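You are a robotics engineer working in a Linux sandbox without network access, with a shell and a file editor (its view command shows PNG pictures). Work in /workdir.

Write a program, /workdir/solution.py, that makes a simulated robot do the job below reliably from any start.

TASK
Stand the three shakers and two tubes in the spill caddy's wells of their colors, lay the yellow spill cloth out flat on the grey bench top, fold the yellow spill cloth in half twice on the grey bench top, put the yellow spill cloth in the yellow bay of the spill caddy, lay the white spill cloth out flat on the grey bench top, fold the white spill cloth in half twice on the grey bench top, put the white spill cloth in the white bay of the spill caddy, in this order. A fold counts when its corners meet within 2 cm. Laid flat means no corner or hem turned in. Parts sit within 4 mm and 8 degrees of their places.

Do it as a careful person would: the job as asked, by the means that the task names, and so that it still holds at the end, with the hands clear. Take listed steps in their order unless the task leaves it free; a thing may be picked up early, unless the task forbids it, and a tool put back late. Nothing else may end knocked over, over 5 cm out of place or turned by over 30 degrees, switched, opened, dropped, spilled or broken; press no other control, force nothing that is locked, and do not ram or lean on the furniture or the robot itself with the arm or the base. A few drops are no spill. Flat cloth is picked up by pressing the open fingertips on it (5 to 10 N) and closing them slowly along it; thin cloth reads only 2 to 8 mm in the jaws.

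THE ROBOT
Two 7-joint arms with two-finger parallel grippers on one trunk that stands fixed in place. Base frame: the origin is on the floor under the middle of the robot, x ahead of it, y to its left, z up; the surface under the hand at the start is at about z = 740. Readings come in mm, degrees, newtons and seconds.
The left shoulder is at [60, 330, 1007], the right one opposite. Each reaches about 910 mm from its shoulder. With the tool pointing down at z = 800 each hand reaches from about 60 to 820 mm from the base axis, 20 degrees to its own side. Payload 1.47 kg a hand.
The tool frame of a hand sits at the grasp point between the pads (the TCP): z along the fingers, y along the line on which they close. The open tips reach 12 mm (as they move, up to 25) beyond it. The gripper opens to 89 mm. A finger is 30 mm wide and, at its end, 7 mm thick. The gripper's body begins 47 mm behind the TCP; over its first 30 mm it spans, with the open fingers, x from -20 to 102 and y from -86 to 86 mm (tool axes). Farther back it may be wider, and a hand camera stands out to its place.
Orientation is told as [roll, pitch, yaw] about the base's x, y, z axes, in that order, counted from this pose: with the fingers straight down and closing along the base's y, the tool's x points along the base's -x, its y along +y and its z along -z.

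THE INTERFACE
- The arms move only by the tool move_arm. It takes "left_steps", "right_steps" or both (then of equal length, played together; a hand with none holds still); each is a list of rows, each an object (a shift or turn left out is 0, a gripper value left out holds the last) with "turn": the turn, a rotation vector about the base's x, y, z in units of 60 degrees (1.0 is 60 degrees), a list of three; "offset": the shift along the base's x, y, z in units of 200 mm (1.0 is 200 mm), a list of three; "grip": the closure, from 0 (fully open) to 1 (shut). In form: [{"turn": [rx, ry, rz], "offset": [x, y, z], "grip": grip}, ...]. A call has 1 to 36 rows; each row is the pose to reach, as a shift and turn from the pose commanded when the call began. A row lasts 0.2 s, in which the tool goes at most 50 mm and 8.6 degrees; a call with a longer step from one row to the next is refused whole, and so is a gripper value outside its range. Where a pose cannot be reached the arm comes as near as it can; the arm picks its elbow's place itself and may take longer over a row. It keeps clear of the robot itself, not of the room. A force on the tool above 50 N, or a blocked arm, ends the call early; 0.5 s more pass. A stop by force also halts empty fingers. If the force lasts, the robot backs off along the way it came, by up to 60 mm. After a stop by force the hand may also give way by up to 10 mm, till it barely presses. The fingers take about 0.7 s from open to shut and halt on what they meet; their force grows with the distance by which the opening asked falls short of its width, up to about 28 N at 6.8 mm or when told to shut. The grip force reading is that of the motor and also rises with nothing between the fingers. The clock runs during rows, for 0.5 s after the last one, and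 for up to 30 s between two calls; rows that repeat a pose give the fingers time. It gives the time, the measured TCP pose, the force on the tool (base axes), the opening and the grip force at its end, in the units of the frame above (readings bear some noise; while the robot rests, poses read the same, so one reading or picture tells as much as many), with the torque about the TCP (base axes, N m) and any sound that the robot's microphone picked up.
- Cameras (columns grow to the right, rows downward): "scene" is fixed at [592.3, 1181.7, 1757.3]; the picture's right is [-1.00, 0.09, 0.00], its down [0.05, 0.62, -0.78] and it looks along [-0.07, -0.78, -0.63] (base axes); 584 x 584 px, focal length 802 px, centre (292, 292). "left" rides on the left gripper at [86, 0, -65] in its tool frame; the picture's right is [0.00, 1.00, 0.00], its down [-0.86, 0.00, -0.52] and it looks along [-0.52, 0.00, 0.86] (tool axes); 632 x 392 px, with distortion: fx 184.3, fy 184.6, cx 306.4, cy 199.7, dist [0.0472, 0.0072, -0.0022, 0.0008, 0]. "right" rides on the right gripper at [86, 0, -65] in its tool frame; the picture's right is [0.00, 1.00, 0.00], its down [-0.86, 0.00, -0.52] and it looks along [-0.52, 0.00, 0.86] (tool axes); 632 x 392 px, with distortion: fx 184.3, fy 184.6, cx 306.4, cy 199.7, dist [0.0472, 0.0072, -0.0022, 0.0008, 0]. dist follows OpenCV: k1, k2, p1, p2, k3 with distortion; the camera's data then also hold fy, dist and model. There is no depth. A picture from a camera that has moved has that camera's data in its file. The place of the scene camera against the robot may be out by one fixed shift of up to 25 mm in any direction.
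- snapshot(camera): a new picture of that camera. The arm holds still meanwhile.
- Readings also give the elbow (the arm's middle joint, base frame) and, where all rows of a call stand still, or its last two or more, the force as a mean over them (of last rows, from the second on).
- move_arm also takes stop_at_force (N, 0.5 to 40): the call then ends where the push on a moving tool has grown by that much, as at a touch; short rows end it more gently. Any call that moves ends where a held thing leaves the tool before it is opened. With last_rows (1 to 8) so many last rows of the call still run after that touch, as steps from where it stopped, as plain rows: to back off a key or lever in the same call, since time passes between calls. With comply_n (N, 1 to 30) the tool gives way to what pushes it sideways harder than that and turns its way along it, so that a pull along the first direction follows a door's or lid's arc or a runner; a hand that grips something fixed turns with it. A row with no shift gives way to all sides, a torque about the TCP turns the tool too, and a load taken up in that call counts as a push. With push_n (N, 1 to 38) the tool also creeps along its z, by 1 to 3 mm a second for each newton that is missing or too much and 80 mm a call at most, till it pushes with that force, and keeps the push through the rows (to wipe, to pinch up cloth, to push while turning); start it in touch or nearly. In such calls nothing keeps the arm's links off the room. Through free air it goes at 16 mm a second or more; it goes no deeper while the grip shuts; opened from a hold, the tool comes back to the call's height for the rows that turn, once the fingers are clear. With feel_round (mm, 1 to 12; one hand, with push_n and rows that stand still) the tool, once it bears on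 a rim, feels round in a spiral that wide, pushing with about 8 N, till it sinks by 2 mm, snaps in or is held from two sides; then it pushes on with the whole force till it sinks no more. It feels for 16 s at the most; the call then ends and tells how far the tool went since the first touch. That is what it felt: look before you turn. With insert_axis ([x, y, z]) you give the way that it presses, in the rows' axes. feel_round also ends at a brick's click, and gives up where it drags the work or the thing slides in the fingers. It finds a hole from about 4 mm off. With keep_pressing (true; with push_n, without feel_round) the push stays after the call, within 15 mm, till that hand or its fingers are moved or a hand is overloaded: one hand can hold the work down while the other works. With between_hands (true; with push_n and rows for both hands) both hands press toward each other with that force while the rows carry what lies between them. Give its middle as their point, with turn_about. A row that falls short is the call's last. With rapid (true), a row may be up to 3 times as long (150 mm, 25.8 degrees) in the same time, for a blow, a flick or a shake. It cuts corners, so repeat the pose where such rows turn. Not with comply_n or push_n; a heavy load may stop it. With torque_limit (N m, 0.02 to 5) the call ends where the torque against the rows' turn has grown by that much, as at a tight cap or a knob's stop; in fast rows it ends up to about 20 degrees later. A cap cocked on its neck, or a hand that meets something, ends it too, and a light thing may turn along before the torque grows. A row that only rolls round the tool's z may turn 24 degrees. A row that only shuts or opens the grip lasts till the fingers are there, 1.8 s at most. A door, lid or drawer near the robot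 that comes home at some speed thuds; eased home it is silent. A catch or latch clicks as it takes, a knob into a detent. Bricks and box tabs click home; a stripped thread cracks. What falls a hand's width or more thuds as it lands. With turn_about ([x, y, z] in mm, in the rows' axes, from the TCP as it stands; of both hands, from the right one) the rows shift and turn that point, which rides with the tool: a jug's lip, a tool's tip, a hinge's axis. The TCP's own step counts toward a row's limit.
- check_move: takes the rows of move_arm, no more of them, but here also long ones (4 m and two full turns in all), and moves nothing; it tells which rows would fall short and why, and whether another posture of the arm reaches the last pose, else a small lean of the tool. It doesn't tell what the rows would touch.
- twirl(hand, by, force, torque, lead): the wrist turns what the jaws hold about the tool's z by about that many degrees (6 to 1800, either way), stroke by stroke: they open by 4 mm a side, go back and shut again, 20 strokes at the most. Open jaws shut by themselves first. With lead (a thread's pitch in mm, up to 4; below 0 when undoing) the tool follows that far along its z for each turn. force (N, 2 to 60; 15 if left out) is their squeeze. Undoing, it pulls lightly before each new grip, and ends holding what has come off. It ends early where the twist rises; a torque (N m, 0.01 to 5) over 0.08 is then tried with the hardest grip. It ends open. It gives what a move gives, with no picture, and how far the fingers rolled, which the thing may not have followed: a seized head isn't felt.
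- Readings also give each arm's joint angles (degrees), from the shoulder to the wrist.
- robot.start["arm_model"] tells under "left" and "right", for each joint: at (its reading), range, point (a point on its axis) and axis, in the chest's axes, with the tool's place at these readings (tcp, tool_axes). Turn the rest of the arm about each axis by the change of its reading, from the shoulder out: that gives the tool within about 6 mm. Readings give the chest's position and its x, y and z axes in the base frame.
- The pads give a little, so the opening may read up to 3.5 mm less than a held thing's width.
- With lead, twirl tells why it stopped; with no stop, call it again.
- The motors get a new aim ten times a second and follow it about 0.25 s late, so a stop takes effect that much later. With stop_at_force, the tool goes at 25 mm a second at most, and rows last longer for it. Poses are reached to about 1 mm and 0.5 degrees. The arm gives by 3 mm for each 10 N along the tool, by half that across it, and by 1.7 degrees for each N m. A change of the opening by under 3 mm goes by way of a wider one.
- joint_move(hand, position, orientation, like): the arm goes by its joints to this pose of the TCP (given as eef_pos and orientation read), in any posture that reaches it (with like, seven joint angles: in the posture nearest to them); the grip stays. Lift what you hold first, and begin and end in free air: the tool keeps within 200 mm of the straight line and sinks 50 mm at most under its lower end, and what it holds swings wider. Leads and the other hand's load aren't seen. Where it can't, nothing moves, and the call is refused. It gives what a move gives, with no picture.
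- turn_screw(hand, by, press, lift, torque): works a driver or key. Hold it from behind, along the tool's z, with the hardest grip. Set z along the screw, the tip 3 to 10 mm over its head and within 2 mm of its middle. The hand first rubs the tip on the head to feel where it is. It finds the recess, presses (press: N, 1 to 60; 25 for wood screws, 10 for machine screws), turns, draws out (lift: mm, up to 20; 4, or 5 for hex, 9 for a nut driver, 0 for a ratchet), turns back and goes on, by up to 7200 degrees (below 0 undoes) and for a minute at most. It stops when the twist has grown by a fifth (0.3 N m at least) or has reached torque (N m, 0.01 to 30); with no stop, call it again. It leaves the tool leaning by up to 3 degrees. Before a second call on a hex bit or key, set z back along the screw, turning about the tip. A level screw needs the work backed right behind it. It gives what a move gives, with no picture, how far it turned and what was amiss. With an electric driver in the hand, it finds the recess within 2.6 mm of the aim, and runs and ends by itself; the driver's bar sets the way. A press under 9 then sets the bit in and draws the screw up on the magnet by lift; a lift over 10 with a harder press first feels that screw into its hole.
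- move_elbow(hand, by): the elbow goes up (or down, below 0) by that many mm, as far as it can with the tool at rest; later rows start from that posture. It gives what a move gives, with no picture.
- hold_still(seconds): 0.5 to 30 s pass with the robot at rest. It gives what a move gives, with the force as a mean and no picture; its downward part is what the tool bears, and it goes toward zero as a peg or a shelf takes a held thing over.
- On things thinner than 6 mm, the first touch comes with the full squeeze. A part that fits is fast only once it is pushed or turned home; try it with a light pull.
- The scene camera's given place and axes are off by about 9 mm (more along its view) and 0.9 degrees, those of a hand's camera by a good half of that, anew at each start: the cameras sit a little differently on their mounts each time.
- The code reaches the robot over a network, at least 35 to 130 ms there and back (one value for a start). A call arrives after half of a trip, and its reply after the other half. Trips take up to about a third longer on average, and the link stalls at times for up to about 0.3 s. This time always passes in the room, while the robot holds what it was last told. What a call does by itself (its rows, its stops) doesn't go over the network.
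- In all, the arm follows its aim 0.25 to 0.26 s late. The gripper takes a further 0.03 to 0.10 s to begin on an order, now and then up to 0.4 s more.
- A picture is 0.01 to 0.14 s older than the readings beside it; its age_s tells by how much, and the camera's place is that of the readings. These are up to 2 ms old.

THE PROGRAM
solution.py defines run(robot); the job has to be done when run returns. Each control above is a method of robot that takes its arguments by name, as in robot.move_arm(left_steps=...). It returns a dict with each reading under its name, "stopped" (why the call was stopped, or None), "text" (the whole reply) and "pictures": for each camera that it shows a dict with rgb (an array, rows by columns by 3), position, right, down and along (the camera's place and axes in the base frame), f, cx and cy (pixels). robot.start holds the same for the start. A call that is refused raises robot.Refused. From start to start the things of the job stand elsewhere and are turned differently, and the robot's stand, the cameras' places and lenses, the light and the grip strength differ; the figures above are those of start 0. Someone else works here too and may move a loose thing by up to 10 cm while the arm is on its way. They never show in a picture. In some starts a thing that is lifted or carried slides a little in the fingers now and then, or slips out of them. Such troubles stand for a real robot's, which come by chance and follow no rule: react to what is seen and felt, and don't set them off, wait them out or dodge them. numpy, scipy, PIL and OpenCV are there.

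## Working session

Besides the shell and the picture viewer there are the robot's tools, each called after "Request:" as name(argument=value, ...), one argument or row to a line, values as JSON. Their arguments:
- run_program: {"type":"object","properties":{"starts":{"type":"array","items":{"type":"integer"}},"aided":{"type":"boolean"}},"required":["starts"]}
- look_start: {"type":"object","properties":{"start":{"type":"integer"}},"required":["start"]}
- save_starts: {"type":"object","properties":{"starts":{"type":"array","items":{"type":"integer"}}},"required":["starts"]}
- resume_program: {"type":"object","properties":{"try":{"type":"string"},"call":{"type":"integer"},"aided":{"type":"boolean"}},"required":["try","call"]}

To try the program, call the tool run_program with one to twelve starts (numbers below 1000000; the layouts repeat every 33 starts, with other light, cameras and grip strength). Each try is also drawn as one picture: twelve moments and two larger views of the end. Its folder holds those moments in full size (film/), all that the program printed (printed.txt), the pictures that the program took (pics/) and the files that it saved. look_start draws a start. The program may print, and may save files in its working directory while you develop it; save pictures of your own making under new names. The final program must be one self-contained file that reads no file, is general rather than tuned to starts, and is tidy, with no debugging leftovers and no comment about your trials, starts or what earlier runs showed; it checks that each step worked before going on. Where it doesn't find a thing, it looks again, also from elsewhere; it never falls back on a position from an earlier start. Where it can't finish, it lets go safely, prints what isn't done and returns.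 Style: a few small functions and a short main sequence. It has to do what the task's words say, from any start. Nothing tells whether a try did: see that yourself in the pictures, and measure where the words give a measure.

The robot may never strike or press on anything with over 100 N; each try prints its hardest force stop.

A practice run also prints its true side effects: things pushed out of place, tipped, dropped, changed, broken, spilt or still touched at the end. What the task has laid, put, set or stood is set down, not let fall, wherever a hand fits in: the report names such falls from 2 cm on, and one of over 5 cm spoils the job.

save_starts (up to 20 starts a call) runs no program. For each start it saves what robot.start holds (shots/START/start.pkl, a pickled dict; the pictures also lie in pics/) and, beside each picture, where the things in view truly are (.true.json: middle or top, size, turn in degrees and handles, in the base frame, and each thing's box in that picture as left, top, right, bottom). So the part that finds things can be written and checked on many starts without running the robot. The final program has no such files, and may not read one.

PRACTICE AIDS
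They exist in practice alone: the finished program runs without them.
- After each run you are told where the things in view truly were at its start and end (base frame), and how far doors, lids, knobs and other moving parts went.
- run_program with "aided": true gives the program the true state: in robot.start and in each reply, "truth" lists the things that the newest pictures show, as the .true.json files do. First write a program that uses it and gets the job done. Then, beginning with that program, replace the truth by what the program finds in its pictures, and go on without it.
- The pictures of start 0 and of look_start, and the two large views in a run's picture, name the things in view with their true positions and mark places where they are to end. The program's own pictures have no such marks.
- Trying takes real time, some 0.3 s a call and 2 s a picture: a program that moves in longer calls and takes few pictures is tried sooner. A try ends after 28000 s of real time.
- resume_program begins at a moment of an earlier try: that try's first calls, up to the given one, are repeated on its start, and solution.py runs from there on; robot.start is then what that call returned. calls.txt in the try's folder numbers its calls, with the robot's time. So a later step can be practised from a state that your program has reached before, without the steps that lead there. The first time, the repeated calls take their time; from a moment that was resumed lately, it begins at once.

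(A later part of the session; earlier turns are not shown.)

```bash
cd /workdir; cat dev/story.py; cat dev/judge.py
```

```text
"""story.py RUN starts... : the cloth overviews and in-bay close looks of a run of the self-contained file, in order"""
import sys,glob,json,os
sys.path.insert(0,'/workdir/dev')
from sol import *
S=int(os.environ.get('S',80)); W=1600//S; rows=[]
for n in sys.argv[2:]:
    d=f'/workdir/runs/{sys.argv[1]}_start{n}'; cells=[]
    for f in sorted(glob.glob(d+'/pics/*t.json'),key=lambda f:int(os.path.basename(f).split('_')[0])):
        j=json.load(open(f)); z=j['position'][2]; k=os.path.basename(f)[:3]
        pic={a:(np.array(v,float) if isinstance(v,list) else v) for a,v in j.items()}; pic['rgb']=cv2.imread(f[:-5]+'.png')
        v=View(pic,np.zeros(6),np.ones(3),pose((0,0),3000,0),88)
        if abs(z-1120)<4: R=200
        elif z<1000 and int(k)>90: R=55
        elif abs(z-1030)<4 and int(k)>90: R=130
        else: continue
        a=np.linspace(R,-R,2*S); xy=np.stack(np.meshgrid(a,a,indexing='ij'),-1)+pic['position'][:2]
        im=cv2.resize(v.sample(np.dstack([xy,np.full(xy.shape[:2],745.)]))[0].astype('u1'),(S,S),interpolation=cv2.INTER_AREA)
        if R==55: continue
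        cv2.putText(im,(n+':' if not cells else '')+k,(1,9),0,.33,(0,0,255) if R==200 else (255,255,0),1); cells.append(im)
    cells+=[0*cells[0]]*(-len(cells)%W); rows+=[np.hstack(cells[i:i+W]) for i in range(0,len(cells),W)]+[np.full((4,W*S,3),255,'u1')]
cv2.imwrite('/workdir/dev/view/a.png',np.vstack(rows))
"""judge.py RUN : for a run of the self-contained file, the last overview and close-up of each stowed cloth, re-measured from the saved pictures"""
import sys,glob,json,os
sys.path.insert(0,'/workdir/dev')
import sol
from sol import *
np.set_printoptions(precision=1,suppress=True)
def load(f,mount,bal):
    j=json.load(open(f)); pic={k:(np.array(v,float) if isinstance(v,list) else v) for k,v in j.items()}
    pic['rgb']=cv2.imread(f[:-5]+'.png')[...,::-1].copy()
    v=View.__new__(View); v.picture,v.mount,v.balance=pic,mount,bal; v.rgb=np.asarray(pic['rgb'],np.float32)
    cam=np.stack([pic[k] for k in('right','down','along')],1); C=np.array([[0,1,0],[-.857,0,-.515],[-.515,0,.857]]).T
    A=cam@np.linalg.inv(C); tcp=pic['position']-A@CAMERA_IN_TOOL
    lean=unit(A[:2,2])*math.degrees(math.acos(np.clip(-A[2,2],-1,1))); up=tool_axes(pose((0,0),0,0,lean)).T@A[:,0]
    return View(pic,mount,bal,np.array([*tcp,-heading(up),*lean]),FULL_OPEN)
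def u8(r): return np.clip(r[...,::-1],0,255).astype('u1').copy()
def one(d):
    J=sorted(glob.glob(d+'/pics/*_right.json'),key=lambda f:int(os.path.basename(f).split('_')[0]))
    mount,bal=np.zeros(6),np.ones(3); first=[load(f,mount,bal) for f in J[1:7]]; balance_colours(first[2])
    room=Room(); rough=spot_caddy(first); fit_caddy(first,rough,calibrate=True)
    last=[load(f,mount,bal) for f in J[-5:]]; rough=spot_caddy(last,rough); ex=fit_caddy(last,rough); room.caddy=rough if ex is None else ex
    pos=[np.array(json.load(open(f))['position']) for f in J]; cells=[]; res={}
    for i in range(len(J)-1,7,-1):
        if pos[i][2]<1000 and abs(pos[i-1][2]-1030)<8 and beyond_caddy(room.caddy,pos[i][:2])<60:
            over,close=load(J[i-1],mount,bal),load(J[i],mount,bal)
            colour=min(BAYS,key=lambda c:np.linalg.norm(over.pixels(np.array([*bay_middle(room,c),FLOOR]))-over.pixels(np.array([*over.place[:2],FLOOR]))))
            if colour in res: continue
            sol.look_at=lambda *a,**k:over; sol.close_look=lambda *a,**k:close
            keep={}
            P['bay']=lambda *a:None
            P['close']=lambda rgb,o,outer,short:keep.update(rgb=rgb,outer=outer,short=short)
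            grid,mask=cloth_on_caddy(None,room,colour,None); o=Outline(biggest_blob(mask),grid)
            s=shortfall(None,room,o,unit(close.place[:2]-o.box()[0]),FLOOR+8); g=np.linalg.norm(s)
            im=u8(keep['rgb']*165/np.median(keep['rgb'][:40,:40,1])); im=cv2.resize(im,None,fx=2,fy=2,interpolation=cv2.INTER_CUBIC)
            px=lambda p:tuple(int(x) for x in ((p+64)/.3)[::-1]); top=keep['outer']-keep['short']+2
            cv2.circle(im,px(top),2,(0,0,255),-1); cv2.circle(im,px(top),int(20/.3),(0,255,0),1)
            im=cv2.resize(im[40:290,40:290].transpose(1,0,2),(200,200)); b=o.box()
            cv2.putText(im,f'{b[2]:.0f}x{b[3]:.0f} {g:.1f}',(2,14),0,.5,(0,0,255),1)
            a=np.linspace(-104,104,200); u=towards(room.caddy[2]); xy=bay_middle(room,colour)+a[None,:,None]*u-a[:,None,None]*perp(u)
            P3=np.dstack([xy,np.full(xy.shape[:2],754.)]); v=max(last,key=lambda v:v.sample(P3)[1].mean()+.2*v.steepness(P3).min())
            rgb=over.sample(P3)[0]; ov=u8(rgb*175/np.percentile(rgb[...,1],90)); cv2.putText(ov,d.split('start')[-1],(2,12),0,.45,(255,255,255),1)
            res[colour]=(g,np.vstack([ov,im]))
    print(d,room.caddy,{c:round(float(r[0]),1) for c,r in res.items()})
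    return [res[c][1] if c in res else np.zeros((400,200,3),'u1') for c in BAYS]
cells=[c for d in sorted(glob.glob(f'/workdir/runs/{sys.argv[1]}_start*')) for c in one(d)]
W=8; cells+=[0*cells[0]]*(-len(cells)%W)
cv2.imwrite('/workdir/dev/view/a.png',np.vstack([np.hstack(cells[i:i+W]) for i in range(0,len(cells),W)]))
```

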